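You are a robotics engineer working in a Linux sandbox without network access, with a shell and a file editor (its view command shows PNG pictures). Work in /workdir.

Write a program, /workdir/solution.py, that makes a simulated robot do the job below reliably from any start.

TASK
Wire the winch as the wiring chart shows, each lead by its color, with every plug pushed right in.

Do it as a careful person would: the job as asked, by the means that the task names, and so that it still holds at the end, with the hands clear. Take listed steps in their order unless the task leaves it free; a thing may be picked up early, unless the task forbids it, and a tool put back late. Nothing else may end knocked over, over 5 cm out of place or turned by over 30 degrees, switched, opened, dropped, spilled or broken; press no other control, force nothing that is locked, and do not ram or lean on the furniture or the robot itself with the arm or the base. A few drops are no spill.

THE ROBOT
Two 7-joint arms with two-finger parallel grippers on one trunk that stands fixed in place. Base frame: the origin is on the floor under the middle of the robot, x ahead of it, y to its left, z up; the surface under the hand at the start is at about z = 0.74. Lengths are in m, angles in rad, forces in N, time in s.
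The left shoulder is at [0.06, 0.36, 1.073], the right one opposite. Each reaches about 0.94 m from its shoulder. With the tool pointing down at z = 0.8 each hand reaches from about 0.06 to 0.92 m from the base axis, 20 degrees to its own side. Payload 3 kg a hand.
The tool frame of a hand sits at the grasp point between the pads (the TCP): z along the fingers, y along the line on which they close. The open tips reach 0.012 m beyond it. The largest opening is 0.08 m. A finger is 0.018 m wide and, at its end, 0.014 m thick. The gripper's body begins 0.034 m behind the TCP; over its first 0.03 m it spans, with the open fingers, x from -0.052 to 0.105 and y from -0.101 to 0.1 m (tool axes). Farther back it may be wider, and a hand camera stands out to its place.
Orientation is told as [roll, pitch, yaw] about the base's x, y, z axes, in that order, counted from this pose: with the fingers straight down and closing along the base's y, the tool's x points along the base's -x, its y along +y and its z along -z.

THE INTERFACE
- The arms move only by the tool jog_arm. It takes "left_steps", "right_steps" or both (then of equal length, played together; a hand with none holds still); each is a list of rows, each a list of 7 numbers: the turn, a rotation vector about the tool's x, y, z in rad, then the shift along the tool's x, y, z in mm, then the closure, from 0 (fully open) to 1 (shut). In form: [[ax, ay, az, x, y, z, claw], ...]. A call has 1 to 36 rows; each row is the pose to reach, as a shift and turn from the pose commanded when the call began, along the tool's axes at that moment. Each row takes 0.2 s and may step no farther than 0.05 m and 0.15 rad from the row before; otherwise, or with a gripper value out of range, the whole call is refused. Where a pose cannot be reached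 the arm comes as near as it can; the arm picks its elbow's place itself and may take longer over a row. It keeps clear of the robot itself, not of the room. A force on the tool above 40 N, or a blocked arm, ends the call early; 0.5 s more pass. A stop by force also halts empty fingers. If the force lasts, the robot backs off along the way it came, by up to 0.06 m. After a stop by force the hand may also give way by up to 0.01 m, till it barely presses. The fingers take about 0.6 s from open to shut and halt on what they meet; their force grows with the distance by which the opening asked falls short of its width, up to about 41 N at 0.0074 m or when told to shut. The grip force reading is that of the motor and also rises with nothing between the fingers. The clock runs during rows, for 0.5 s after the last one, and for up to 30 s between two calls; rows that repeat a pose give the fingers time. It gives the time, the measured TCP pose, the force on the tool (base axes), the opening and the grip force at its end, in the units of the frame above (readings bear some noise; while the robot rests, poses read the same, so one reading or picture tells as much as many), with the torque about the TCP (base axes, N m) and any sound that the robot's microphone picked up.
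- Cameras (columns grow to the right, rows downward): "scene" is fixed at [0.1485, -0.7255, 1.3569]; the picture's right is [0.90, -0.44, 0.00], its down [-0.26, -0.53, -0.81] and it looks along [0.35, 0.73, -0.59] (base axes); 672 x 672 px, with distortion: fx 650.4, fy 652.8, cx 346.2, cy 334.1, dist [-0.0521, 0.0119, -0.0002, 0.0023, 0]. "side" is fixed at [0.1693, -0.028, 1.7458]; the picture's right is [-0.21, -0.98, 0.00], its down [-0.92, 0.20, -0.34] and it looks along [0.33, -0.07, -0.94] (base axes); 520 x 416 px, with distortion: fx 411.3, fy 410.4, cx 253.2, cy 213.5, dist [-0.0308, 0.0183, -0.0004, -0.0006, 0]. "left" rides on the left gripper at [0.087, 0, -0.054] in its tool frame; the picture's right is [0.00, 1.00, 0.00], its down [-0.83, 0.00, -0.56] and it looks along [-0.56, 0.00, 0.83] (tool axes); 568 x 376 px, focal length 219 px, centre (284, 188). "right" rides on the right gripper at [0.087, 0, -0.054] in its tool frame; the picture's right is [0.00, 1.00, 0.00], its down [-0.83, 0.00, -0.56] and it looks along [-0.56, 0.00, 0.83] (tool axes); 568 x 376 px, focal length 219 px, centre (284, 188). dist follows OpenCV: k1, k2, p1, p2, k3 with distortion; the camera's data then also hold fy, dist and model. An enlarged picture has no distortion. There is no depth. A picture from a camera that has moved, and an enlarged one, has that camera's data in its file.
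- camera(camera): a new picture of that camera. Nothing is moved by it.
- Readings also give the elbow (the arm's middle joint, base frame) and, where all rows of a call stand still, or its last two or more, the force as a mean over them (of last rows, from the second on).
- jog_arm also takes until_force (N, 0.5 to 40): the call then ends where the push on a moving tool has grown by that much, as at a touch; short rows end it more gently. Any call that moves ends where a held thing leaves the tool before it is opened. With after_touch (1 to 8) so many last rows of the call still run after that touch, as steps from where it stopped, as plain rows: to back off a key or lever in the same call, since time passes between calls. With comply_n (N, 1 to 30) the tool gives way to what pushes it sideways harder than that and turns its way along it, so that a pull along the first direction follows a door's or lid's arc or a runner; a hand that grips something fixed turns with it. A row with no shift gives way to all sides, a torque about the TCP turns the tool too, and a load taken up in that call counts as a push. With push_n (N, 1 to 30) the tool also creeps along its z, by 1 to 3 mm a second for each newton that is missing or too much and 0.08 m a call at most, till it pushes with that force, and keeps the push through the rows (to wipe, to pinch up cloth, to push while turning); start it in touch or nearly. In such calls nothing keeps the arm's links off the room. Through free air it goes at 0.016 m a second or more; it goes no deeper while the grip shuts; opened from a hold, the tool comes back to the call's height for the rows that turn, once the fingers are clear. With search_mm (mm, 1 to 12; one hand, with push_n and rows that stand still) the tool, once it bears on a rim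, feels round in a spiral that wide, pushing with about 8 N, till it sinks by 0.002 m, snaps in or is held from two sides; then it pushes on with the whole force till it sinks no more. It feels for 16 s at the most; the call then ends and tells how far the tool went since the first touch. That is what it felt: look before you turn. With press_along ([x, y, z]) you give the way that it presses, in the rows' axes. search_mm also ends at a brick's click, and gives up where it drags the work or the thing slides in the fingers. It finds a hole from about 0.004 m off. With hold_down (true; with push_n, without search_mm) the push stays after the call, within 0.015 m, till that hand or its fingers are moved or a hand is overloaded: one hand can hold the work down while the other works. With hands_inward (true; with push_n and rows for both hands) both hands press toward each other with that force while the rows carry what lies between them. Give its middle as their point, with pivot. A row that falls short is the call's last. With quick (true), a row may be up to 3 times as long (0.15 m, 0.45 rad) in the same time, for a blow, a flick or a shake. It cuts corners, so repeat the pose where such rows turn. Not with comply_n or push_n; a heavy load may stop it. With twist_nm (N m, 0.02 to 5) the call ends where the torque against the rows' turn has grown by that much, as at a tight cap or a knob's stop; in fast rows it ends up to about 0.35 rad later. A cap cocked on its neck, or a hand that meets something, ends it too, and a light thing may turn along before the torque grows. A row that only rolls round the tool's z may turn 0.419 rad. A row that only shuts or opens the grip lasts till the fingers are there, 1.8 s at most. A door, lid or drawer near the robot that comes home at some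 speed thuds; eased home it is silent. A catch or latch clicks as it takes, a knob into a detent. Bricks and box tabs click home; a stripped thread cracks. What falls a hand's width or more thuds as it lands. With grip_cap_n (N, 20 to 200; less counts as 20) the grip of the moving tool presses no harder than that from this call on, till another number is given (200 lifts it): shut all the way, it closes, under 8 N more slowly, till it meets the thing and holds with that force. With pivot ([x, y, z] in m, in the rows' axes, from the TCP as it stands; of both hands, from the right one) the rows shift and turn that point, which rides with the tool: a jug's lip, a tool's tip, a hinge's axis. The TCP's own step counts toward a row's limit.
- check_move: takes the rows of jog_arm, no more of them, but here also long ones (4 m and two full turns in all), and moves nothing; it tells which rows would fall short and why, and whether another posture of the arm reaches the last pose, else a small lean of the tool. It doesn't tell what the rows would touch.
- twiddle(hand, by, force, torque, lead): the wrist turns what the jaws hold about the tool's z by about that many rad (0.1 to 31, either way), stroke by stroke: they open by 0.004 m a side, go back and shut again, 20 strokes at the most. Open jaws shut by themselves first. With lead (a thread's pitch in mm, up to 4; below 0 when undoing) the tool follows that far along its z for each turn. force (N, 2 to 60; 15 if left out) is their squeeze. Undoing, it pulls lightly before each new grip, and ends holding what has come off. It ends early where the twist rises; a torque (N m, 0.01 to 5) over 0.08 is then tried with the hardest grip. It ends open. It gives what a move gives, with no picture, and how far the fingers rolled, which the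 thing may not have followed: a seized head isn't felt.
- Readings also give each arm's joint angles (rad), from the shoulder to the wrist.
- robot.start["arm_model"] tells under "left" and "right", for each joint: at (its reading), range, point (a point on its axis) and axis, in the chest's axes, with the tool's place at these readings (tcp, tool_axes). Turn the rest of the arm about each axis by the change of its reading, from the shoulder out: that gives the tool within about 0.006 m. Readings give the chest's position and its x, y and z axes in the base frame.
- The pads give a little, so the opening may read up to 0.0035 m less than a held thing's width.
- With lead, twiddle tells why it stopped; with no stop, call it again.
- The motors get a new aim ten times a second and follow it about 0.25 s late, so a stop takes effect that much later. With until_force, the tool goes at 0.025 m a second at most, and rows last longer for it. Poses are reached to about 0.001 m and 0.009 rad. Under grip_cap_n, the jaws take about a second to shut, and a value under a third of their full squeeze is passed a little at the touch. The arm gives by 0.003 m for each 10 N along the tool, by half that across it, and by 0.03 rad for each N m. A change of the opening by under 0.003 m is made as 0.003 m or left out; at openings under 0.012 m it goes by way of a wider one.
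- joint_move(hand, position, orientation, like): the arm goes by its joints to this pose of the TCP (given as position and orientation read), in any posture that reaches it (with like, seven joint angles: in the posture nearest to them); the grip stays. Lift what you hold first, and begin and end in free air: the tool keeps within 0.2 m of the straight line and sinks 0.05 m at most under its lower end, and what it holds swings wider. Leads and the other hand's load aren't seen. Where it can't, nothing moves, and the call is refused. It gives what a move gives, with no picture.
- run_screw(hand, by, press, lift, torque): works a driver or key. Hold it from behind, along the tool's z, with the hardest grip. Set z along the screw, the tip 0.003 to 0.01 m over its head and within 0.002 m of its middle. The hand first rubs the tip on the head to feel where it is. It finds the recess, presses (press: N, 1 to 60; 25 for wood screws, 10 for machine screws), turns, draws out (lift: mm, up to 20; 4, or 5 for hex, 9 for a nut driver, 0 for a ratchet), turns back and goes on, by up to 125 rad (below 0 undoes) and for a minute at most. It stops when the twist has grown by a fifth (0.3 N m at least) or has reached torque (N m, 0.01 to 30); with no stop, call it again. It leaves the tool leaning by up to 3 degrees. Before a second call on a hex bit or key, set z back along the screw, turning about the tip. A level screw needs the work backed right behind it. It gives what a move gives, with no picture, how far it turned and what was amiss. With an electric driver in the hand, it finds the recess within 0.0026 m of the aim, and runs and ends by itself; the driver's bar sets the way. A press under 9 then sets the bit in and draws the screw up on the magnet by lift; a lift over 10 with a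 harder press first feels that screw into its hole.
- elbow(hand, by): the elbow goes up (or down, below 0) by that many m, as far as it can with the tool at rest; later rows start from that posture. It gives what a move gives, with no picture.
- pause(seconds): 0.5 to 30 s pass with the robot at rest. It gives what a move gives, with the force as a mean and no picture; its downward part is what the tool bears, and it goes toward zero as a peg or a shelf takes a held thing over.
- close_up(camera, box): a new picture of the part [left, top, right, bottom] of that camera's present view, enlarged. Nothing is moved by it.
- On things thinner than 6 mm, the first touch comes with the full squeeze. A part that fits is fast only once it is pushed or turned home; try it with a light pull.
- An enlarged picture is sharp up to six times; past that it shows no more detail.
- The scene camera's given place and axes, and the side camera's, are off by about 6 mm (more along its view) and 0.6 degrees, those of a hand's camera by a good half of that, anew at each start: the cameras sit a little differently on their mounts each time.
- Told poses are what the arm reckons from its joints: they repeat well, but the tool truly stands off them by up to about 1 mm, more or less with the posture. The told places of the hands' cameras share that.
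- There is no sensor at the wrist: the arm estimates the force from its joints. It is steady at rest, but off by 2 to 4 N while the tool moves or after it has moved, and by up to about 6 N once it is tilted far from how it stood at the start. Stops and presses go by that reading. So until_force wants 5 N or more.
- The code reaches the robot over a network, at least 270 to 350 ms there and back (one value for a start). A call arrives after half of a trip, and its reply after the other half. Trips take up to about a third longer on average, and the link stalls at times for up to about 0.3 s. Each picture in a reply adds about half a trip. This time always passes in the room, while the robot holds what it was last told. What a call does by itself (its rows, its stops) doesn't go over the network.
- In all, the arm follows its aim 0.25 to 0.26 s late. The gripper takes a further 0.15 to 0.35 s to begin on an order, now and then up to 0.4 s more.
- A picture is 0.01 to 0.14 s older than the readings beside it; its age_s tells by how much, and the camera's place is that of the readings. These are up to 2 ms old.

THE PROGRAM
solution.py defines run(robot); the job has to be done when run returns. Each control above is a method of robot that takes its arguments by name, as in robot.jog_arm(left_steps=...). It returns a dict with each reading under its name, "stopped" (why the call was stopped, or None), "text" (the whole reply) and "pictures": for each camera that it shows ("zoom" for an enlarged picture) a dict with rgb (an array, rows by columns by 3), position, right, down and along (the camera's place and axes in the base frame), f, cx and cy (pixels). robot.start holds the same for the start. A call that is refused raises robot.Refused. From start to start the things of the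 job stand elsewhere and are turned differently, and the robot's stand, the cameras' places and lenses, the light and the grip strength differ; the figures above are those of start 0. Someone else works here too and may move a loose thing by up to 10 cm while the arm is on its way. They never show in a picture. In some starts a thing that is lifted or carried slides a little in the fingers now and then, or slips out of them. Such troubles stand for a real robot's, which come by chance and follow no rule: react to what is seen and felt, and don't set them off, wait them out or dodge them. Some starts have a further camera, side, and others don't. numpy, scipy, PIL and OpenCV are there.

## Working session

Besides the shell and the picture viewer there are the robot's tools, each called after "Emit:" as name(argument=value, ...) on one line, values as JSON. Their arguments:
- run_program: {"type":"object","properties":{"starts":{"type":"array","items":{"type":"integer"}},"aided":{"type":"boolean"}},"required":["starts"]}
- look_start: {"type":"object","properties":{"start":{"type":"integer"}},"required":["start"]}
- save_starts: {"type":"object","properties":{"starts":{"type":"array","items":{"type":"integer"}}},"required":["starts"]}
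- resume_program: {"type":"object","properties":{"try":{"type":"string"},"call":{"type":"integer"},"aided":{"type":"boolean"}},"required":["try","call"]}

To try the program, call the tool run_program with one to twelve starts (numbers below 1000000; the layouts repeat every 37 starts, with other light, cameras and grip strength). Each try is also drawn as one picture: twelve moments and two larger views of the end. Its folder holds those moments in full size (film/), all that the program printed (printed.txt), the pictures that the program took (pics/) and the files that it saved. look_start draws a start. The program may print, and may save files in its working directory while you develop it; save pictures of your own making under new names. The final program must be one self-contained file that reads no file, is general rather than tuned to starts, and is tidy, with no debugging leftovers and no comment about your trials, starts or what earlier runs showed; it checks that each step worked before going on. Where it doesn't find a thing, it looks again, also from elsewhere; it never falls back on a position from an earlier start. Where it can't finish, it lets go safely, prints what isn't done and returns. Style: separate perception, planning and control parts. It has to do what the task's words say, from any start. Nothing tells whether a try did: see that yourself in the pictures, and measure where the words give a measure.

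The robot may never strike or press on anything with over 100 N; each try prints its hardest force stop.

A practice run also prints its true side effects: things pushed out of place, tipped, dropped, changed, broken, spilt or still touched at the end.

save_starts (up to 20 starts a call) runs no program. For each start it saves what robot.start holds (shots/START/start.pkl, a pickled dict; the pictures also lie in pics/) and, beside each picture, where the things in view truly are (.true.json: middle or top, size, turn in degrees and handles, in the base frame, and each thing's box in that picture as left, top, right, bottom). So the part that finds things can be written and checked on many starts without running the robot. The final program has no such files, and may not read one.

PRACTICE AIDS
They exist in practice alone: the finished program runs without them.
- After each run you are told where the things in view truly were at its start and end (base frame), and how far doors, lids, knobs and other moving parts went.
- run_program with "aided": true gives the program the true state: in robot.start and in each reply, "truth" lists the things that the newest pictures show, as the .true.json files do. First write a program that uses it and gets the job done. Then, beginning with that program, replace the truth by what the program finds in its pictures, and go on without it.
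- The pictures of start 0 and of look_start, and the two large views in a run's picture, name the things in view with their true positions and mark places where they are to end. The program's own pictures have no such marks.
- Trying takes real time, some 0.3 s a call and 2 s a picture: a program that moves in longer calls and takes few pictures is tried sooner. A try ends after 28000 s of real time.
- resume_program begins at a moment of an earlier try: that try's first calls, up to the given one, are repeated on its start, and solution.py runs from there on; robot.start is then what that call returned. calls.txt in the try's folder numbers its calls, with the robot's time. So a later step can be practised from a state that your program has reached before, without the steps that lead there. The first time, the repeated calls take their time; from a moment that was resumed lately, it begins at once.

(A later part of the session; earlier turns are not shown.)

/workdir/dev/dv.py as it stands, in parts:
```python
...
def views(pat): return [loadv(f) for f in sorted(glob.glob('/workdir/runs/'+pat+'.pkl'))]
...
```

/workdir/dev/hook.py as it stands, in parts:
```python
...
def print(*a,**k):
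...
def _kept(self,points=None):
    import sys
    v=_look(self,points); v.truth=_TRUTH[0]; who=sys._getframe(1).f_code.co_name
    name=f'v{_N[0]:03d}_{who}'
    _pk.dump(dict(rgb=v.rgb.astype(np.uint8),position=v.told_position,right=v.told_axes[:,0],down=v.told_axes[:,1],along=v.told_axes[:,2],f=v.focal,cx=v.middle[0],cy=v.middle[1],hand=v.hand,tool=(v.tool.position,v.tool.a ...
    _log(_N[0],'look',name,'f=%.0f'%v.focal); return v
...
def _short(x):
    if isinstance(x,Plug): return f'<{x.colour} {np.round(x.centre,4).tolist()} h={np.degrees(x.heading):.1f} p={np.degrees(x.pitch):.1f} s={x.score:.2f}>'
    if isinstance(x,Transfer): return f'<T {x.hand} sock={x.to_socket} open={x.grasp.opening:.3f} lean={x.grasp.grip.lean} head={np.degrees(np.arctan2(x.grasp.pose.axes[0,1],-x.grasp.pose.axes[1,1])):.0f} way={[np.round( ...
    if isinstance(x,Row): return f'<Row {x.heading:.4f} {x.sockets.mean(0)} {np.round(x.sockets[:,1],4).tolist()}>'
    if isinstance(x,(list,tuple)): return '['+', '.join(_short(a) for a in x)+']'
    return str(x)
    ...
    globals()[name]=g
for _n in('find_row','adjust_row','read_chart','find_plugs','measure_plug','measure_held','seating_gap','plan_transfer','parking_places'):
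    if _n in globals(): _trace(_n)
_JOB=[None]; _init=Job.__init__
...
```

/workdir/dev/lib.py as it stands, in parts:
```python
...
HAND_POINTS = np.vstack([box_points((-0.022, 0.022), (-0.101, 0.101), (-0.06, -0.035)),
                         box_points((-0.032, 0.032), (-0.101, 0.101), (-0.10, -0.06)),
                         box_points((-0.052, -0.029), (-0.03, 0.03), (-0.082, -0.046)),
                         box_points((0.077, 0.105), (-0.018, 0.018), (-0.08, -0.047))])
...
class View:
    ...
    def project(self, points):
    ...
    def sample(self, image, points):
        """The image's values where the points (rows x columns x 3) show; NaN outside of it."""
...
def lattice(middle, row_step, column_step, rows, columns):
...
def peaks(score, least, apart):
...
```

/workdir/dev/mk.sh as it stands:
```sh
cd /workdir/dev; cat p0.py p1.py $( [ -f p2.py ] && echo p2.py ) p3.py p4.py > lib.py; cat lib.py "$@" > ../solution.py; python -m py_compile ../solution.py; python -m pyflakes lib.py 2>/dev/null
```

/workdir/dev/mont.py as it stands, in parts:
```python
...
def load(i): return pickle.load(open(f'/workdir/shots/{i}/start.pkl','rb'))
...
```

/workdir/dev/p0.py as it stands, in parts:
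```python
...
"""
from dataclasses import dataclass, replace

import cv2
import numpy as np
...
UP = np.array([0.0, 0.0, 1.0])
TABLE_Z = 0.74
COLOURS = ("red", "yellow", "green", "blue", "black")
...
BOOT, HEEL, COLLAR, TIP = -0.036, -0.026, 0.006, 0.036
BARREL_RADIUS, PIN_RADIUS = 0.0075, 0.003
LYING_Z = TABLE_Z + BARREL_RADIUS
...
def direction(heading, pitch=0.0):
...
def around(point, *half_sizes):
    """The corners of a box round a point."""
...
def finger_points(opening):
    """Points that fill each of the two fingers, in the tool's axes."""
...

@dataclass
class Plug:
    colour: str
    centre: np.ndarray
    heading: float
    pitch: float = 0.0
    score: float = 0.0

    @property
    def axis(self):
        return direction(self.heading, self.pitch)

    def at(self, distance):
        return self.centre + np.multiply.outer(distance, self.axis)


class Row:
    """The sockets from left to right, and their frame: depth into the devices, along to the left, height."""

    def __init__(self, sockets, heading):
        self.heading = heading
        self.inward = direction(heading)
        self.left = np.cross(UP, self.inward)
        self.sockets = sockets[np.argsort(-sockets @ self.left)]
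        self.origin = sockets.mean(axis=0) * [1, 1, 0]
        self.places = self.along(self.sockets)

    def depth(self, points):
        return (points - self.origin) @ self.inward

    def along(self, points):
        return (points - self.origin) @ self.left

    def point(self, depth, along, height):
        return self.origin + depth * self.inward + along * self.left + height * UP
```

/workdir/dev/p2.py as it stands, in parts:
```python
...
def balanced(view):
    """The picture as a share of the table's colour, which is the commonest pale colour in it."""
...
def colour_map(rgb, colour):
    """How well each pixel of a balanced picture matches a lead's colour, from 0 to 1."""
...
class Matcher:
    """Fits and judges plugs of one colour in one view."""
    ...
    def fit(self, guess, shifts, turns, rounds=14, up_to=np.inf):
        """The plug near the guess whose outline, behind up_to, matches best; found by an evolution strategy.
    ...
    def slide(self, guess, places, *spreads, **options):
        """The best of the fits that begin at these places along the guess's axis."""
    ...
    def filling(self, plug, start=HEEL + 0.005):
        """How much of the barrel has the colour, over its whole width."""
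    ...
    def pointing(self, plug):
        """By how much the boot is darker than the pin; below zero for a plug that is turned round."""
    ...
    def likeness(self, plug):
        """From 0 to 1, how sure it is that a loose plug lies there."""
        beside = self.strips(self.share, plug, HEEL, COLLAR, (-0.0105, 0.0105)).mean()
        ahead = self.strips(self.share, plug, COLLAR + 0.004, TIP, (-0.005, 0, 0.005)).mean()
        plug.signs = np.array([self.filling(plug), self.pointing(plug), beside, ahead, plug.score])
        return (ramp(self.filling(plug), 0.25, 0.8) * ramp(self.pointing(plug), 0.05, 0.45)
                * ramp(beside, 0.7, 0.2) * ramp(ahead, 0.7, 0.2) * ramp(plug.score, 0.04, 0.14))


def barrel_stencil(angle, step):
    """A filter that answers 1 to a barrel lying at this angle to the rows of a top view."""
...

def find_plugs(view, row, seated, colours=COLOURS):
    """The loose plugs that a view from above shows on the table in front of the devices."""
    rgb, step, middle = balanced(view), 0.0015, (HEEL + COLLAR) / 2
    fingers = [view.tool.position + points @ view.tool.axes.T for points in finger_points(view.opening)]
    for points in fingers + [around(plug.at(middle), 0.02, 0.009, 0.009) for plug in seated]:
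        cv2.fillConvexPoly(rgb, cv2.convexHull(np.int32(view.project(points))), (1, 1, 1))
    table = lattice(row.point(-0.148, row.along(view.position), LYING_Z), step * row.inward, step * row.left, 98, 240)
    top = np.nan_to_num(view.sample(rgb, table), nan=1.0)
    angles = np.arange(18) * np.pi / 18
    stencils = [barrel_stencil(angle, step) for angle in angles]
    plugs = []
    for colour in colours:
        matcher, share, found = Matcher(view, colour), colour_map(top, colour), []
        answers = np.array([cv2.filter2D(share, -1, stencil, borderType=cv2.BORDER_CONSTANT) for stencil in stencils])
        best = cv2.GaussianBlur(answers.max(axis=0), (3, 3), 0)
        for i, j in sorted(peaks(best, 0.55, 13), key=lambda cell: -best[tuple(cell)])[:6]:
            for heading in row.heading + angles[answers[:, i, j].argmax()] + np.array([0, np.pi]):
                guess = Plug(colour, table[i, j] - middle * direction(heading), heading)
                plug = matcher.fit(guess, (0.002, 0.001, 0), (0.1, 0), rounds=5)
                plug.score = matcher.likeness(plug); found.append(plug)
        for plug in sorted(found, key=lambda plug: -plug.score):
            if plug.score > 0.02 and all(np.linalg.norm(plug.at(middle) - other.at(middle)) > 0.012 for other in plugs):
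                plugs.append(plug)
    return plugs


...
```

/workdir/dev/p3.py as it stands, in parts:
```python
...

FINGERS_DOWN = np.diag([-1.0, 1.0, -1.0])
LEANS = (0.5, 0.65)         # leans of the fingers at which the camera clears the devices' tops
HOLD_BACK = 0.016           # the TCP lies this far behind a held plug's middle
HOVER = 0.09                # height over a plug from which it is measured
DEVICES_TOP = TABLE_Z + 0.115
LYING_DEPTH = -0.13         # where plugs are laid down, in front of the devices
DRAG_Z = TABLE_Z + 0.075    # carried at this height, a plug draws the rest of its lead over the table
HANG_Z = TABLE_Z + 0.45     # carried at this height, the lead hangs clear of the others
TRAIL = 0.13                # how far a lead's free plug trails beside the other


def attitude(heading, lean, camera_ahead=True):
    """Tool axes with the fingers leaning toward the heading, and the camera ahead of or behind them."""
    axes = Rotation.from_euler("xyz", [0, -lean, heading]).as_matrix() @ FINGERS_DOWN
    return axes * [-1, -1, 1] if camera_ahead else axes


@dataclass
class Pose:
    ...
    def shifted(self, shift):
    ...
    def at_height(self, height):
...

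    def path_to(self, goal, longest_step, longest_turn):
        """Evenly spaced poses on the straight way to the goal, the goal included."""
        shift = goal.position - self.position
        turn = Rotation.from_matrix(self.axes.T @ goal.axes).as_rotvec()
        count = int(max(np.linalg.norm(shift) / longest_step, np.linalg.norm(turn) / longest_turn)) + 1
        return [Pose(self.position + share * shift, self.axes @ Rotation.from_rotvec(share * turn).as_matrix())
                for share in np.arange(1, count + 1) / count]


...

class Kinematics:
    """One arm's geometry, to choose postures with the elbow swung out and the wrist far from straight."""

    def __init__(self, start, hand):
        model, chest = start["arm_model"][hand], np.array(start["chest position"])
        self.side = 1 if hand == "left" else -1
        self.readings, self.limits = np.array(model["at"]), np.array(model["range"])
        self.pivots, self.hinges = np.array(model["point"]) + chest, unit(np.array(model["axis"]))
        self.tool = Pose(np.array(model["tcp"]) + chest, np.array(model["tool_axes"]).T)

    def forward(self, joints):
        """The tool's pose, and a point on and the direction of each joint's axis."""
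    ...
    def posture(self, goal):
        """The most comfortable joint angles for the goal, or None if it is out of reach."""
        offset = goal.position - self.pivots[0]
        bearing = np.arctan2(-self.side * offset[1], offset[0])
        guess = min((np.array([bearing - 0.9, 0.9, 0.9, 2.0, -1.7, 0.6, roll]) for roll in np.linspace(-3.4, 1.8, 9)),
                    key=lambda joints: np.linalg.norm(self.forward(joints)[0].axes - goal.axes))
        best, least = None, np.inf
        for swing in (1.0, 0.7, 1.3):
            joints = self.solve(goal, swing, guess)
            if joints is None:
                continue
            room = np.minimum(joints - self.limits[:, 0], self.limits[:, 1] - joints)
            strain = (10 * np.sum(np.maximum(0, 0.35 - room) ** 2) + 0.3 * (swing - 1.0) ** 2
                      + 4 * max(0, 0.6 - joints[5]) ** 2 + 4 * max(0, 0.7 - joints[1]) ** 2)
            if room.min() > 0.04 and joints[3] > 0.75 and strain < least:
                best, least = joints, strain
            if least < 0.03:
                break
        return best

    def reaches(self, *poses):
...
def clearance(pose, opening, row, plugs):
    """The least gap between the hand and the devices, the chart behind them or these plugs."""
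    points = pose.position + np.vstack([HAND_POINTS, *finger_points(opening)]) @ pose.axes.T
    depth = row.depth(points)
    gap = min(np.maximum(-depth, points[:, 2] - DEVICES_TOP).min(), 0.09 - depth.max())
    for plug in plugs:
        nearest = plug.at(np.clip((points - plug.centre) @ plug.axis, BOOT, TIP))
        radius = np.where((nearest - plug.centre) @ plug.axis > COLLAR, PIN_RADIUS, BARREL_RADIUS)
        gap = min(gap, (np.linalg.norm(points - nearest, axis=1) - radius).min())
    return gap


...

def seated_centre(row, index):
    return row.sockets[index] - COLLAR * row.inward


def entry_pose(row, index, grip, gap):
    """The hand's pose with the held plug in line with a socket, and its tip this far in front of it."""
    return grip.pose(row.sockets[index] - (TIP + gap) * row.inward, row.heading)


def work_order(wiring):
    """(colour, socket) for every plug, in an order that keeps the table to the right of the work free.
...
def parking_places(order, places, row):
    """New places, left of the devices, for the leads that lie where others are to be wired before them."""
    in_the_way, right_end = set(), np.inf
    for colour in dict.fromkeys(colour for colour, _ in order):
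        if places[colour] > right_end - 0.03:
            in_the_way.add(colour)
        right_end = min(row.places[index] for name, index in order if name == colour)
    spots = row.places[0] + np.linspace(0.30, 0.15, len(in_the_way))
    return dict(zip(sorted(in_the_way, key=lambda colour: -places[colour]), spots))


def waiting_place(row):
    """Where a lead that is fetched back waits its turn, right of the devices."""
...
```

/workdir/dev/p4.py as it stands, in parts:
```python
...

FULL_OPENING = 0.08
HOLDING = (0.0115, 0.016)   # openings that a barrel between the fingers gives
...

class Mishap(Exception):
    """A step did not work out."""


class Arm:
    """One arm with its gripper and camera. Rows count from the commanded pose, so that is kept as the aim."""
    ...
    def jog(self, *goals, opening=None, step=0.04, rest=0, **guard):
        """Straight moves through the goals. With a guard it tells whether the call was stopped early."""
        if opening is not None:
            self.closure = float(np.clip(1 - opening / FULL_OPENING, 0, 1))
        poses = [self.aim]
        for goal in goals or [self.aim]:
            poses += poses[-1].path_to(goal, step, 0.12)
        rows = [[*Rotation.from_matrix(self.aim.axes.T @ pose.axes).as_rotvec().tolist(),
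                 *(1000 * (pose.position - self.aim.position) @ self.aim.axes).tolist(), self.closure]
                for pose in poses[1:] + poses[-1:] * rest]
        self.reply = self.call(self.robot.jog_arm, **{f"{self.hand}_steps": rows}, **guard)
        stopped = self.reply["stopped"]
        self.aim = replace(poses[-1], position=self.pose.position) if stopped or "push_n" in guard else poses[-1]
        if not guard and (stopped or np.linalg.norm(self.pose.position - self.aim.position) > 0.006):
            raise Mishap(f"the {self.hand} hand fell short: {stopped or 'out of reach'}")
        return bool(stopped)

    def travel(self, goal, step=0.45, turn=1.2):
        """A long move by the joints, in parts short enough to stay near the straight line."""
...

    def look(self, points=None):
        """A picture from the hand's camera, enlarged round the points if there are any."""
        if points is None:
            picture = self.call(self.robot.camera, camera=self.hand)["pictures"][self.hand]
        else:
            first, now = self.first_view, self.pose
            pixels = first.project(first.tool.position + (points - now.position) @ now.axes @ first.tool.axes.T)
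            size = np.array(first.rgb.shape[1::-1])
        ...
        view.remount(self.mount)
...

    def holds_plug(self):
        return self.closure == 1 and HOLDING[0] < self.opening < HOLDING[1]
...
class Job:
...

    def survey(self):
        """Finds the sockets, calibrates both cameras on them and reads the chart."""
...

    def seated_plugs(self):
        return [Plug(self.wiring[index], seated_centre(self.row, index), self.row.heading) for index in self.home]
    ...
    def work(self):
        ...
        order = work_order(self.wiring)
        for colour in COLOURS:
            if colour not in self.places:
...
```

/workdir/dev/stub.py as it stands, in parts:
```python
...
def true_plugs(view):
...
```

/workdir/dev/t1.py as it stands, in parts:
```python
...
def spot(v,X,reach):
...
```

```bash
cd /workdir/dev; cp p2.py p2_old.txt; cp p3.py p3_old.txt; cp p4.py p4_old.txt; python - <<'E'
s=open('p2.py').read()
s=s.replace("        plug.signs = np.array([self.filling(plug), self.pointing(plug), beside, ahead, plug.score])\n","")
c=s.index("def find_plugs(")
s=s[:c]+'''@dataclass
class Sight:
    """What a view shows on the table: loose plugs, and points that are covered by leads."""
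    plugs: list
    clutter: np.ndarray


def scan_table(view, row, seated):
    """Finds the loose plugs and the cables in a view from above of the table in front of the devices."""
    rgb, step, middle = balanced(view), 0.0015, (HEEL + COLLAR) / 2
    fingers = [view.tool.position + points @ view.tool.axes.T for points in finger_points(view.opening)]
    for points in fingers + [around(plug.at(middle), 0.02, 0.009, 0.009) for plug in seated]:
        cv2.fillConvexPoly(rgb, cv2.convexHull(np.int32(view.project(points))), (1, 1, 1))
    table = lattice(row.point(-0.148, row.along(view.position), LYING_Z), step * row.inward, step * row.left, 98, 240)
    top = np.nan_to_num(view.sample(rgb, table), nan=1.0)
    shares = {colour: colour_map(top, colour) for colour in COLOURS}
    angles = np.arange(18) * np.pi / 18
    stencils = [barrel_stencil(angle, step) for angle in angles]
    found, plugs = [], []
    for colour, share in shares.items():
        matcher = Matcher(view, colour)
        answers = np.array([cv2.filter2D(share, -1, stencil, borderType=cv2.BORDER_CONSTANT) for stencil in stencils])
        best = cv2.GaussianBlur(answers.max(axis=0), (3, 3), 0)
        for i, j in sorted(peaks(best, 0.55, 13), key=lambda cell: -best[tuple(cell)])[:6]:
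            for heading in row.heading + angles[answers[:, i, j].argmax()] + np.array([0, np.pi]):
                guess = Plug(colour, table[i, j] - middle * direction(heading), heading)
                plug = matcher.fit(guess, (0.002, 0.001, 0), (0.1, 0), rounds=5)
                found.append(replace(plug, score=matcher.likeness(plug)))
    for plug in sorted(found, key=lambda plug: -plug.score):
        if (plug.score > 0.22 and sum(other.colour == plug.colour for other in plugs + seated) < 2
                and all(np.linalg.norm(plug.at(middle) - other.at(middle)) > 0.012 for other in plugs)):
            plugs.append(plug)
    return Sight(plugs, table[::2, ::2][np.max(list(shares.values()), axis=0)[::2, ::2] > 0.7])


def measure_plug(view, sight, expected):
    """A loose plug's exact pose from a close view, or None if it is not near its expected place."""
    def distance(plug):
        return np.linalg.norm(plug.centre - expected.centre)

    plug = min((plug for plug in sight.plugs if plug.colour == expected.colour), key=distance, default=None)
    if plug is None or distance(plug) > 0.04:
        return None
    return Matcher(view, plug.colour).fit(plug, (0.0015, 0.001, 0.006), (0.03, 0.04))


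def measure_held(view, expected, slant):
    """The pose of the plug in the fingers, which may be pitched by about the slant; None if it is amiss."""
    matcher = Matcher(view, expected.colour)
    plug = matcher.slide(expected, np.array([-0.008, 0, 0.008]), (0.003, 0.0007, 0.002), (0.015, slant))
    return plug if matcher.filling(plug, start=-0.008) > 0.4 and matcher.pointing(plug) > 0.2 else None


def seating_gap(view, seated):
    """How far a socket's plug stands out from its seated place, or None if there is none of its colour."""
    matcher = Matcher(view, seated.colour)
    plug = matcher.slide(seated, -0.006 * np.arange(5), (0.002, 0.0007, 0.0005), (0.02, 0.02),
                         rounds=8, up_to=COLLAR + 0.003)
    return (seated.centre - plug.centre) @ seated.axis if matcher.filling(plug) > 0.5 and plug.score > 0.16 else None


'''
open('p2.py','w').write(s)

s=open('p3.py').read()
a=s.index("FINGERS_DOWN ="); b=s.index("def attitude(")
s=s[:a]+'''FINGERS_DOWN = np.diag([-1.0, 1.0, -1.0])
FULL_OPENING = 0.08
LEAN = 0.5                  # lean of the fingers at which the camera clears the devices' tops
HOLD_BACK = 0.016           # the TCP lies this far behind a held plug's middle
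HOVER = 0.09                # height over a plug from which it is measured
DEVICES_TOP = TABLE_Z + 0.115
LYING_DEPTH = -0.13         # where plugs are laid down, in front of the devices
DRAG_Z = TABLE_Z + 0.075    # carried at this height, a plug draws the rest of its lead over the table
HANG_Z = TABLE_Z + 0.45     # carried at this height, the lead hangs clear of the others
TRAIL = 0.13                # how far a lead's free plug trails beside the other

# Choices for a grasp, with their costs: (lean, camera ahead), and the TCP's place behind the plug's middle.
STANCES = {(LEAN, True): 0, (0.65, True): 1, (0.85, True): 2.5, (0.0, True): 1, (0.0, False): 1.5}
HOLDS = {HOLD_BACK: 0, 0.021: 0.7, 0.012: 0.7, 0.004: 1, 0.05: 4, 0.065: 5}
REGRASP_COST = 5


'''+s[b:]
s=s.replace('''    def path_to(self, goal''','''    def turn_to(self, goal):
        return Rotation.from_matrix(self.axes.T @ goal.axes).as_rotvec()

    def path_to(self, goal''').replace('''        shift = goal.position - self.position
        turn = Rotation.from_matrix(self.axes.T @ goal.axes).as_rotvec()
''','''        shift, turn = goal.position - self.position, self.turn_to(goal)
''')
a=s.index("@dataclass\nclass Grip"); b=s.index("class Kinematics")
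s=s[:a]+'''@dataclass
class Grip:
    """How a hand holds a level plug: the fingers' lean, and the TCP's place behind its middle and over its axis."""
    lean: float
    back: float
    above: float
    camera_ahead: bool = True

    @staticmethod
    def from_table(lean=LEAN, back=HOLD_BACK, camera_ahead=True):
        """The grip that results with the fingertips down on the table."""
        return Grip(lean, back, 0.012 * np.cos(lean) + 0.009 * np.sin(lean) - BARREL_RADIUS, camera_ahead)

    @property
    def suits_socket(self):
        """Whether the plug can be pushed home with fingers and camera clear of the devices."""
        return self.camera_ahead and LEAN - 0.1 < self.lean < 0.95 and 0.0095 < self.back < 0.027

    def pose(self, centre, heading):
        return Pose(centre - self.back * direction(heading) + self.above * UP,
                    attitude(heading, self.lean, self.camera_ahead))

    def corrected(self, tcp, plug):
        """The true grip, given where the TCP is and where the plug is seen."""
        offset, over = plug.centre - tcp, direction(plug.heading, plug.pitch + np.pi / 2)
        return replace(self, lean=self.lean - plug.pitch, back=offset @ plug.axis, above=-offset @ over)


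'''+s[b:]
s=s.replace('''np.array(model["tool_axes"]).T)
''','''np.array(model["tool_axes"]).T)
        self.known = {}
''')
s=s.replace('''        """The most comfortable joint angles for the goal, or None if it is out of reach."""
''','''        """The most comfortable joint angles for about this goal, or None if it is out of reach."""
        key = tuple(np.rint(np.r_[goal.position / 0.01, goal.axes.ravel() / 0.05]))
        if key not in self.known:
            self.known[key] = self.search(goal)
        return self.known[key]

    def search(self, goal):
''')
a=s.index("@dataclass\nclass Grasp"); b=s.index("def seated_centre(")
s=s[:a]+'''@dataclass
class Grasp:
    pose: Pose
    heading: float
    opening: float
    grip: Grip
    cost: float


def grasps(plug):
    """All ways to take a plug, by its barrel or its cable. The fingers turn a plug that they meet askew."""
    for (lean, camera_ahead), back, skew, slack in product(STANCES, HOLDS, np.linspace(-1, 1, 9), (0.008, 0.004)):
        grip, heading = Grip.from_table(lean, back, camera_ahead), plug.heading + skew
        pose = grip.pose(plug.at(PADS_AHEAD - back) + (back - PADS_AHEAD) * direction(heading), heading)
        opening = min(FULL_OPENING, 2 * (BARREL_RADIUS / np.cos(skew) + 0.012 * abs(np.tan(skew)) + slack))
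        cost = STANCES[lean, camera_ahead] + HOLDS[back] + 2 * abs(skew) + 5 * skew ** 2 + 200 * (0.008 - slack)
        yield Grasp(pose, heading, opening, grip, cost)


def hindrance(grasp, plug, row, sight, seated):
    """The cost of what lies in a grasp's way: endless for devices and plugs, finite for cables."""
    others = [other for other in sight.plugs if np.linalg.norm((other.centre - plug.centre)[:2]) > 0.012]
    gap = clearance(grasp.pose, grasp.opening, row, others + seated)
    offsets = sight.clutter - grasp.pose.position
    swept = ((np.abs(offsets @ direction(grasp.heading) - PADS_AHEAD) < 0.012)
             & (np.abs(offsets @ grasp.pose.axes[:, 1]) < grasp.opening / 2 + 0.014))
    foreign = np.abs((sight.clutter - plug.centre) @ direction(plug.heading + np.pi / 2)) > BARREL_RADIUS + 0.004
    return 600 * max(0, 0.006 - gap) + 0.3 * np.sum(swept & foreign) if gap > 0.001 else np.inf


def left_to_right(plugs):
    """A lead's loose plugs in their order as seen from its bend."""
    left = np.cross(UP, sum(plug.axis for plug in plugs))
    return sorted(plugs, key=lambda plug: -plug.centre @ left)


'''+s[b:]
s=s.replace("HOVER = 0.09 ","PADS_AHEAD = 0.004          # and the pads meet the plug this far ahead of the TCP\nHOVER = 0.09 ")
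s=s.replace("        if places[colour] > right_end - 0.03:","        if places.get(colour, -np.inf) > right_end - 0.03:")
s=s.replace("np.linspace(0.30, 0.15, len(in_the_way))","np.linspace(0.255, 0.125, len(in_the_way))")
a=s.index("@dataclass\nclass Errand")
s=s[:a]+'''@dataclass
class Errand:
    """Where a plug is wanted: in a socket if there is one, and else on the table at a place along the row."""
    place: float
    socket: int = None
    hanging: bool = False     # the lead has to be lifted over others
    tethered: bool = False    # the lead's other plug is in already
    overshoot: float = 0.0    # going this far beyond the place draws the free plug up close


@dataclass
class Transfer:
    """One hand's move with a plug. It ends in front of a socket, or over the spot where the plug is laid down."""
    hand: str
    plug: Plug
    grasp: Grasp
    way: list
    spot: Pose
    to_socket: bool
    cost: float


def route(hand, kinematics, row, plug, grasp, errand):
    """The transfer with this hand and grasp that does the errand, or gets as far as it can; or None."""
    def pose(along, height=DRAG_Z):
        return grasp.grip.pose(row.point(LYING_DEPTH, along, height), row.heading)

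    def way_to(end):
        if errand.hanging:
            return [pose(start, HANG_Z), pose(end, HANG_Z), pose(end)]
        return [pose(end + errand.overshoot)] * bool(errand.overshoot) + [pose(end)]

    start = row.along(plug.centre)
    if not kinematics.reaches(grasp.pose, grasp.pose.shifted(HOVER * UP)):
        return None
    for end in np.linspace(errand.place, start, 2 + int(abs(start - errand.place) / 0.025)):
        if kinematics.reaches(pose(end, LYING_Z), *way_to(end)[::-1]):
            break
    else:
        return None
    if abs(kinematics.posture(grasp.pose)[6] - kinematics.posture(pose(end))[6]) > 3.8:
        return None     # the wrist would go the long way round and wind up the lead
    if errand.socket is not None and grasp.grip.suits_socket:
        before, home = (entry_pose(row, errand.socket, grasp.grip, gap) for gap in (0.035, -0.04))
        way = way_to(row.places[errand.socket] if errand.tethered else errand.place) + [before]
        if kinematics.reaches(home, *way):
            return Transfer(hand, plug, grasp, way, pose(end), True, 0)
    return Transfer(hand, plug, grasp, way_to(end), pose(end), False,
                    REGRASP_COST * (errand.socket is not None) + 20 * abs(end - errand.place))


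def plan_transfer(arms, row, plugs, sight, seated, errand):
    """The cheapest transfer of one of these plugs, of which the first is preferred; None if there is none."""
    options = [(grasp.cost + 6 * rank, plug, grasp) for rank, plug in enumerate(plugs) for grasp in grasps(plug)]
    best, least = None, np.inf
    for cost, plug, grasp in sorted(options, key=lambda option: option[0]):
        cost += hindrance(grasp, plug, row, sight, seated) if cost < least else np.inf
        for hand, kinematics in arms.items():
            crossing = max(0, -kinematics.side * (plug.centre[1] + row.point(0, errand.place, 0)[1]))
            transfer = cost + crossing < least and route(hand, kinematics, row, plug, grasp, errand)
            if transfer and cost + crossing + transfer.cost < least:
                best, least = transfer, cost + crossing + transfer.cost
    return best


'''
open('p3.py','w').write(s)
s=open('p0.py').read()
s=s.replace("from dataclasses import dataclass, replace\n","from dataclasses import dataclass, replace\nfrom itertools import product\n")
open('p0.py','w').write(s)

s=open('p4.py').read()
a=s.index("FULL_OPENING = 0.08"); b=s.index("class Mishap")
s=s[:a]+'''OVERVIEW_Z = TABLE_Z + 0.23
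RELEASE_OPENING = 0.028     # wide enough to let go, narrow enough to pass between seated plugs
TOUCH_FORCE = 6
PUSH_FORCE = 30
HOME = 0.0025               # a plug is home with its collar no farther than this from the socket
ATTEMPTS = 8


'''+s[b:]
s=s.replace("rows = [[*Rotation.from_matrix(self.aim.axes.T @ pose.axes).as_rotvec().tolist(),","rows = [[*self.aim.turn_to(pose).tolist(),")
s=s.replace('''    def look(self, points=None):''','''    def approach(self, goal):
        """Travels with the empty hand. Where the wrist has to roll far, it does so high over the table."""
        joints = self.kinematics.posture(goal)
        if joints is not None and abs(joints[6] - self.reply[f"{self.hand}_joint angles"][6]) > 2.2:
            for pose in (self.pose, goal):
                if pose.position[2] < OVERVIEW_Z - 0.05 and self.kinematics.reaches(pose.at_height(OVERVIEW_Z)):
                    self.travel(pose.at_height(OVERVIEW_Z), turn=np.inf)
        self.travel(goal)

    def look(self, points=None):''')
a=s.index("    def holds_plug(self)"); b=s.index("    def survey(self)")
s=s[:a]+'''    def holds(self, grip):
        """Whether the shut fingers stand as far apart as the plug's barrel, or its cable, makes them."""
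        return self.closure == 1 and (0.0115 if -grip.back > HEEL - 0.01 else 0.001) < self.opening < 0.016

    def heard_snap(self):
        return "snap" in self.reply["text"]

    def press(self, way):
        """Presses the held plug along this way, feeling for the hole. Tells whether it snapped in."""
        self.jog(rest=4, push_n=PUSH_FORCE, press_along=(way @ self.aim.axes).tolist(), search_mm=6)
        return self.heard_snap()


class Job:
    def __init__(self, robot):
        self.arms = {hand: Arm(robot, hand) for hand in ("left", "right")}
        self.active = None
        self.row = self.wiring = None
        self.places = {}      # colour: where along the row its leftmost loose plug was last seen
        self.gaps = {}        # socket with a plug in it: how far that stands out from home
        self.attempt = 0
        self.pushes = 0

    def use(self, hand):
        """Gives the table to one hand, or to none; the other waits at its side."""
        if self.active not in (None, hand):
            arm = self.arms[self.active]
            side = arm.kinematics.side
            arm.travel(Pose(np.array([0.45, 0.6 * side, 1.05]), attitude(0.3 * side, LEAN)), step=0.6)
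        self.active = hand
        return self.arms.get(hand)

    def go_to(self, pose, *also):
        """Brings an empty hand to the pose: the one at work if it reaches this and the other poses."""
        for hand in sorted(self.arms, key=lambda hand: hand != self.active):
            if self.arms[hand].kinematics.reaches(pose, *also):
                arm = self.use(hand)
                arm.approach(pose)
                return arm
        raise Mishap("a pose is out of both hands' reach")

'''+s[b:]
a=s.index("    def seated_plugs(self)")
s=s[:a]+'''    def socket_plug(self, index):
        """The plug that belongs in a socket, as it stands when it is home."""
        return Plug(self.wiring[index], self.row.sockets[index] - COLLAR * self.row.inward, self.row.heading)

    def seated_plugs(self):
        return [replace(self.socket_plug(index), centre=self.socket_plug(index).at(-gap))
                for index, gap in self.gaps.items()]

    def find(self, colour):
        """Looks for a lead where it was last seen, then all over the table. Gives its loose plugs and the sight."""
        known = [self.places[colour] + offset for offset in np.roll((-0.03, 0.09, -0.12), -self.attempt)[:2]
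                 if colour in self.places]
        for depth, along in [(-0.17, along) for along in known] + list(product((-0.17, -0.09), (0.2, -0.2, 0.45, -0.45))):
            pose = Pose(self.row.point(depth, along, OVERVIEW_Z), attitude(self.row.heading, LEAN))
            if not any(arm.kinematics.reaches(pose) for arm in self.arms.values()):
                continue
            sight = scan_table(self.go_to(pose).look(), self.row, self.seated_plugs())
            for plug in sorted(sight.plugs, key=lambda plug: self.row.along(plug.centre)):
                self.places[plug.colour] = self.row.along(plug.centre)
            if any(plug.colour == colour for plug in sight.plugs):
                return left_to_right([plug for plug in sight.plugs if plug.colour == colour]), sight
        raise Mishap(f"no loose {colour} plug was seen")

    def crosses_wiring(self, start, end):
        low, high = (end, start - 0.05) if end < start else (start + 0.05, end)
        return any(low < self.row.places[index] < high for index in self.gaps)

    def plan(self, hands, plugs, sight, errand):
        arms = {hand: self.arms[hand].kinematics for hand in hands}
        transfer = plan_transfer(arms, self.row, plugs, sight, self.seated_plugs(), errand)
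        if transfer is None:
            raise Mishap(f"no hand can take the {plugs[0].colour} plug")
        return transfer

    def take(self, rough, errand):
        """Measures the plug of a roughly planned transfer from close by and lifts it. Gives the exact transfer."""
        arm, row, colour = self.use(rough.hand), self.row, rough.plug.colour
        arm.approach(rough.grasp.pose.shifted(HOVER * UP))
        view = arm.look(around(rough.plug.at(-0.005), 0.06, 0.06, 0.008))
        sight = scan_table(view, row, self.seated_plugs())
        plug = measure_plug(view, sight, rough.plug)
        if plug is None:
            raise Mishap(f"the {colour} plug is not where it was")
        if plug.at(-HOLD_BACK)[2] < LYING_Z + 0.006:
            plug = replace(plug, centre=view.at_height(view.project(plug.centre), LYING_Z), pitch=0.0)
        transfer = self.plan([rough.hand], [plug], sight, errand)
        grasp = transfer.grasp
        if np.linalg.norm(arm.aim.turn_to(grasp.pose)) > 0.35:
            arm.approach(grasp.pose.shifted(HOVER * UP))
        arm.jog(grasp.pose.shifted(0.06 * UP), grasp.pose.shifted(0.02 * UP), opening=grasp.opening, rest=1)
        arm.jog(grasp.pose.shifted(-0.003 * UP), step=0.003, until_force=TOUCH_FORCE)
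        if arm.pose.position[2] > grasp.pose.position[2] + 0.007:
            raise Mishap(f"something lies in the fingers' way to the {colour} plug")
        arm.jog(arm.aim.shifted(0.0005 * UP), opening=0)
        if not arm.holds(grasp.grip):
            raise Mishap(f"the fingers missed the {colour} plug")
        lifted = arm.aim.at_height(max(DRAG_Z, arm.aim.position[2] + 0.02))
        arm.jog(lifted, *[self.drawn_back(lifted)] * bool(row.depth(lifted.position) > -0.09))
        return transfer

    def drawn_back(self, pose):
        return pose.shifted(min(0, -0.11 - self.row.depth(pose.position)) * self.row.inward)

    def carry(self, transfer, way):
        arm = self.arms[transfer.hand]
        for pose in way:
            self.places[transfer.plug.colour] = self.row.along((arm.pose.position + pose.position) / 2)
            arm.travel(pose, step=0.25)
            if not arm.holds(transfer.grasp.grip):
                raise Mishap(f"the {transfer.plug.colour} plug slipped in the fingers")
        self.places[transfer.plug.colour] = self.row.along(arm.pose.position)

    def let_go(self):
        """Lays down what the hand at work holds, and lifts the open hand."""
        arm = self.arms[self.active]
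        if arm.closure == 1 and arm.opening > 0.001 and arm.pose.position[2] > LYING_Z + 0.02:
            with suppress(Mishap):
                low = self.drawn_back(arm.pose).at_height(LYING_Z + 0.03)
                if np.linalg.norm(low.position - arm.pose.position) > 0.06:
                    arm.travel(low.at_height(DRAG_Z), step=0.25)
                arm.jog(low, low.at_height(LYING_Z + 0.0095), step=0.006, until_force=TOUCH_FORCE)
        with suppress(Mishap):
            arm.jog(opening=max(arm.opening, RELEASE_OPENING), rest=1)
        with suppress(Mishap):
            arm.jog(arm.aim.at_height(max(arm.aim.position[2], LYING_Z + HOVER + 0.01)))

    def push_home(self, arm, grip, index):
        """Pushes the held plug into the socket in front of it and lets go. One that is not fast is drawn back."""
        row = self.row
        self.pushes += 1
        if not arm.press(row.inward):
            if row.depth(arm.pose.position) > row.depth(entry_pose(row, index, grip, -0.015).position):
                arm.jog(arm.aim.shifted(0.025 * row.inward), step=0.002, until_force=PUSH_FORCE + 5)
            if not arm.heard_snap():
                if not arm.jog(entry_pose(row, index, grip, 0.035), step=0.004, until_force=2 * TOUCH_FORCE):
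                    return False
                arm.press(row.inward)
        self.gaps[index] = np.inf
        arm.jog(opening=RELEASE_OPENING, rest=1)
        arm.jog(arm.aim.shifted(0.035 * UP - 0.015 * row.inward), self.inspection_pose(index))
        return True

    def insert(self, transfer, index):
        """Measures how the plug sits in the fingers, lines it up and pushes it home. Tells whether it went in."""
        arm, grip, row = self.arms[transfer.hand], transfer.grasp.grip, self.row
        for slant in (0.0, 0.12):
            expected = Plug(self.wiring[index], arm.pose.position + grip.back * row.inward - grip.above * UP, row.heading)
            held = measure_held(arm.look(around(expected.centre, 0.048, 0.02, 0.008)), expected, slant)
            grip = held and grip.corrected(arm.pose.position, held)
            if not (grip and grip.suits_socket):
                return False
            arm.jog(entry_pose(row, index, grip, 0.008))
            if self.push_home(arm, grip, index):
                return True
        return False

    def plug_in(self, index):
        """One try at getting a loose plug into a socket. It may end with the plug laid down for another grip."""
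        colour, row = self.wiring[index], self.row
        partner = next((other for other in self.gaps if self.wiring[other] == colour), None)
        if partner is not None and not self.attempt:
            self.places[colour] = row.places[partner] - TRAIL
        plugs, sight = self.find(colour)
        if partner is None:
            hanging = self.crosses_wiring(self.places[colour], row.places[index])
            errand = Errand(row.places[index] - 0.07 * hanging, index, hanging)
        else:
            errand = Errand(row.places[partner] - TRAIL, index, tethered=True)
        transfer = self.take(self.plan(self.arms, plugs, sight, errand), errand)
        self.carry(transfer, transfer.way)
        if transfer.to_socket:
            if self.insert(transfer, index):
                return
            print(f"The {colour} plug did not go in; taking it anew.")
            self.carry(transfer, [transfer.spot])
        self.let_go()

    def inspection_pose(self, index):
        return Pose(self.row.sockets[index] - 0.095 * self.row.inward + 0.07 * UP, attitude(self.row.heading, LEAN))

    def inspect(self, index):
        """Measures how far a socket's plug stands out, and forgets the plug if it is not there."""
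        pose, plug, arm = self.inspection_pose(index), self.socket_plug(index), self.arms.get(self.active)
        if arm is None or np.linalg.norm(arm.pose.position - pose.position) > 0.01:
            arm = self.go_to(pose)
        self.gaps[index] = seating_gap(arm.look(around(plug.at(-0.02), 0.045, 0.04, 0.008)), plug)
        if self.gaps[index] is None:
            del self.gaps[index]

    def push_again(self, index):
        """Takes a plug that is only partly in its socket, and pushes it home."""
        grip = Grip.from_table()
        pose = grip.pose(self.socket_plug(index).at(-self.gaps[index]), self.row.heading)
        arm = self.go_to(self.inspection_pose(index), entry_pose(self.row, index, grip, -0.04))
        arm.jog(pose.shifted(0.035 * UP - 0.015 * self.row.inward), opening=RELEASE_OPENING, rest=2)
        arm.jog(pose, step=0.005, until_force=TOUCH_FORCE)
        arm.jog(opening=0)
        if not (arm.holds(grip) and self.push_home(arm, grip, index)):
            del self.gaps[index]
            raise Mishap(f"the {self.wiring[index]} plug could not be pushed home")

    def connect(self, index):
        """One step toward a socket with its plug home. Tells whether that is seen to be so."""
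        if index not in self.gaps:
            self.plug_in(index)
        elif HOME < self.gaps[index] < np.inf:
            self.push_again(index)
        if index in self.gaps:
            self.inspect(index)
        return self.gaps.get(index, np.inf) <= HOME

    def shift(self, colour, place):
        """One try at getting a lead's left plug to a place along the row. Tells whether it lies there already."""
        plugs, sight = self.find(colour)
        start = self.places[colour]
        if abs(start - place) < 0.06:
            return True
        if self.crosses_wiring(start, place):
            errand = Errand(place, hanging=True)
        elif place > start:
            errand = Errand(place, overshoot=0.05)
        else:
            plugs, errand = plugs[::-1], Errand(place - TRAIL)
        rough = self.plan(self.arms, plugs, sight, errand)
        if abs(self.row.along(rough.spot.position - rough.plug.centre + self.row.origin)) < 0.04:
            return True
        transfer = self.take(rough, errand)
        self.carry(transfer, transfer.way)
        self.let_go()
        return False

    def persist(self, step, *arguments):
        """Repeats a step until it tells that it is finished, letting go after every mishap."""
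        for self.attempt in range(ATTEMPTS):
            try:
                if step(*arguments):
                    return
            except Mishap as mishap:
                print(f"Trying again: {mishap}.")
                self.let_go()

    def work(self):
        self.survey()
        order = work_order(self.wiring)
        for colour in ("yellow", "red", *COLOURS):
            if colour not in self.places:
                self.persist(self.find, colour)
        parked = parking_places(order, self.places, self.row)
        for colour, place in parked.items():
            self.persist(self.shift, colour, place)
        for colour, index in order:
            if parked.pop(colour, None) is not None:
                while parked:
                    self.persist(self.shift, parked.popitem()[0], waiting_place(self.row))
            self.persist(self.connect, index)
        for _ in range(3):      # go over all sockets until none needs another push
            pushes = self.pushes
            for index in reversed(range(len(self.wiring))):
                self.persist(self.connect, index)
            if self.pushes == pushes:
                break

    def finish(self):
        """Takes the hands clear and tells what is not done."""
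        if self.active:
            self.let_go()
            with suppress(Mishap):
                self.use(None)
        missing = [f"{colour} in socket {index + 1} from the left" for index, colour in enumerate(self.wiring or [])
                   if self.gaps.get(index, np.inf) > HOME]
        if not self.wiring:
            print("Not done: no lead is plugged in.")
        else:
            print(f"Not done: {', '.join(missing)}." if missing else "All plugs are home.")


def run(robot):
    job = Job(robot)
    try:
        job.work()
    except Mishap as mishap:
        print(f"Stopping: {mishap}.")
    job.finish()
'''
s=s.replace("self.gaps[index] = np.inf\n","self.gaps[index] = 0.0\n").replace("elif HOME < self.gaps[index] < np.inf:","elif self.gaps[index] > HOME:").replace('for colour in ("yellow", "red", *COLOURS):','for colour in COLOURS:')
open('p4.py','w').write(s)
s=open('p0.py').read()
s=s.replace("from dataclasses import","from contextlib import suppress\nfrom dataclasses import")
open('p0.py','w').write(s)
s=open('p3.py').read()
a=s.index("def seated_centre("); b=s.index("def entry_pose(")
open('p3.py','w').write(s[:a]+s[b:])
s=open('hook.py').read()
s=s.replace("sorted(_JOB[0].home)","sorted(_JOB[0].gaps)").replace("'find_plugs'","'scan_table'")
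s=s.replace("    if isinstance(x,Row)","    if isinstance(x,Sight): return _short(x.plugs)\n    if isinstance(x,Row)")
s=s.replace("lean={x.grasp.grip.lean} head={np.degrees(np.arctan2(x.grasp.pose.axes[0,1],-x.grasp.pose.axes[1,1])):.0f}","lean={x.grasp.grip.lean} back={x.grasp.grip.back} ahead={x.grasp.grip.camera_ahead} {x.plug.colour} h={np.degrees(x.plug.heading):.0f} skew={np.degrees(x.grasp.heading-x.plug.heading):.0f}")
open('hook.py','w').write(s)
E
cat >> dv.py <<'E'

def seated_of(v): return [Plug('grkgkrbyyb'[i].translate(str.maketrans({'g':'green','r':'red','k':'black','b':'blue','y':'yellow'})),v.row.sockets[i]-COLLAR*v.row.inward,v.row.heading) for i in v.home]
E
sh mk.sh hook.py; python - <<'E'
from dv import *
st=pickle.load(open('/workdir/shots/1/start.pkl','rb'))
arms={h:Kinematics(st,h) for h in ('left','right')}
def sh(x): return x and f'{x.hand} sock={x.to_socket} open={x.grasp.opening:.3f} lean={x.grasp.grip.lean} back={x.grasp.grip.back} ahead={x.grasp.grip.camera_ahead} h={np.degrees(x.plug.heading):.0f} skew={np.degrees(x.grasp.heading-x.plug.heading):.0f} way={[np.round(p.position,2).tolist() for p in x.way]}'
for v in views('010_start1/v*find'):
    n=int(v.name[-8:-5]); row=v.row
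    job={24:('yellow',Errand(row.places[0]+0.255,overshoot=0.05)),39:('blue',Errand(row.places[0]+0.125,overshoot=0.05)),76:('green',Errand(row.places[0]-TRAIL,3,tethered=True)),139:('red',Errand(row.places[5],5)),158:('red',Errand(row.places[5]-TRAIL,1,tethered=True)),187:('blue',Errand(waiting_place(row),hanging=True))}.get(n)
    if not job: continue
    t=time.time(); s=scan_table(v,row,seated_of(v)); ps=[p for p in s.plugs if p.colour==job[0]]
    print(n,job[0],len(ps),len(s.clutter),ps and sh(plan_transfer(arms,row,left_to_right(ps),s,seated_of(v),job[1])),round(time.time()-t,1))
from stub import true_plugs
v=views('010_start1/v158_find')[0]; p=[p for p in true_plugs(v) if p.colour=='red' and p.centre[2]<0.76]
s=scan_table(v,row,seated_of(v));t=time.time();print(sh(plan_transfer(arms,row,p,s,seated_of(v),Errand(row.places[5]-TRAIL,1,tethered=True))),time.time()-t)
E
```

```text
24 yellow 2 766 left sock=False open=0.031 lean=0.5 back=0.016 ahead=True h=16 skew=0 way=[[0.64, 0.8, 0.82], [0.64, 0.75, 0.82]] 0.7
39 blue 0 7321 [] 0.7
76 green 1 583 left sock=True open=0.046 lean=0.5 back=0.016 ahead=True h=-77 skew=29 way=[[0.64, 0.24, 0.82], [0.7, 0.24, 0.79]] 1.7
139 red 1 536 left sock=True open=0.046 lean=0.5 back=0.016 ahead=True h=-96 skew=29 way=[[0.64, 0.15, 0.82], [0.7, 0.15, 0.79]] 1.6
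158 red 1 572 left sock=True open=0.080 lean=0.85 back=0.021 ahead=True h=-52 skew=57 way=[[0.64, 0.39, 0.82], [0.7, 0.39, 0.79]] 1.3
187 blue 1 2414 left sock=False open=0.046 lean=0.0 back=0.004 ahead=False h=-12 skew=-29 way=[[0.65, 0.63, 1.19], [0.66, -0.03, 1.19], [0.66, -0.03, 0.82]] 2.9
left sock=True open=0.080 lean=0.85 back=0.021 ahead=True h=-56 skew=57 way=[[0.64, 0.39, 0.82], [0.7, 0.39, 0.79]] 0.5892109870910645
```

```bash
cd /workdir/dev; python - <<'E'
s=open('p3.py').read()
s=s.replace('''    """The least gap between the hand and the devices, the chart behind them or these plugs."""
    points = pose.position + np.vstack([HAND_POINTS, *finger_points(opening)]) @ pose.axes.T
''','''    """The least gap between the closing hand and the devices, the chart behind them or these plugs."""
    fingers = [finger for width in np.arange(opening, BARREL_RADIUS, -0.03) for finger in finger_points(width)]
    points = pose.position + np.vstack([HAND_POINTS, *fingers]) @ pose.axes.T
''')
open('p3.py','w').write(s)
E
sh mk.sh hook.py; cat > lg.py <<'E'
import sys,re,glob
for d in sorted(glob.glob('/workdir/runs/'+sys.argv[1])):
    L=open(d+'/log.txt').read().split('\n'); print('==',d[14:],L[-2][:60]); n='';last=None
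    for l in L:
        m=re.match(r'(\d+) ',l)
        if m: n=m[1]
        if 'PRINT' in l or 'REFUSED' in l or 'Error' in l: print(n,l[:170])
        elif 'passed its limit' in l or 'left the' in l or 'thud' in l or ('first touch' in l and 'snap' not in l): print(re.sub(r' q \[.*?\] real \d+','',l)[:330])
        elif 'plan_transfer' in l and len(sys.argv)>2:
            k=re.search(r'<T (\w)\w+ sock=(\w)\w+ open=(\S+) lean=(\S+) back=(\S+) ahead=(\w)\w+ (\w+) h=(\S+) skew=(\S+)',l)
            if last=='measure' and k: print(f'  {n}:{k[1]} {k[7][:3]} h{k[8]}'+(f' sk{k[9]}' if k[9] not in('0','-0') else '')+(f' lean{k[4]}' if k[4]!='0.5' else '')+(f' back{k[5]}' if k[5]!='0.016' else '')+(' behind' if k[6]=='F' else '')+(' relay' if k[2]=='F' else ''),end=';')
        if l.startswith('    '): last='measure' if 'measure_plug' in l else None
    print()
E
```

```text
(no output)
```

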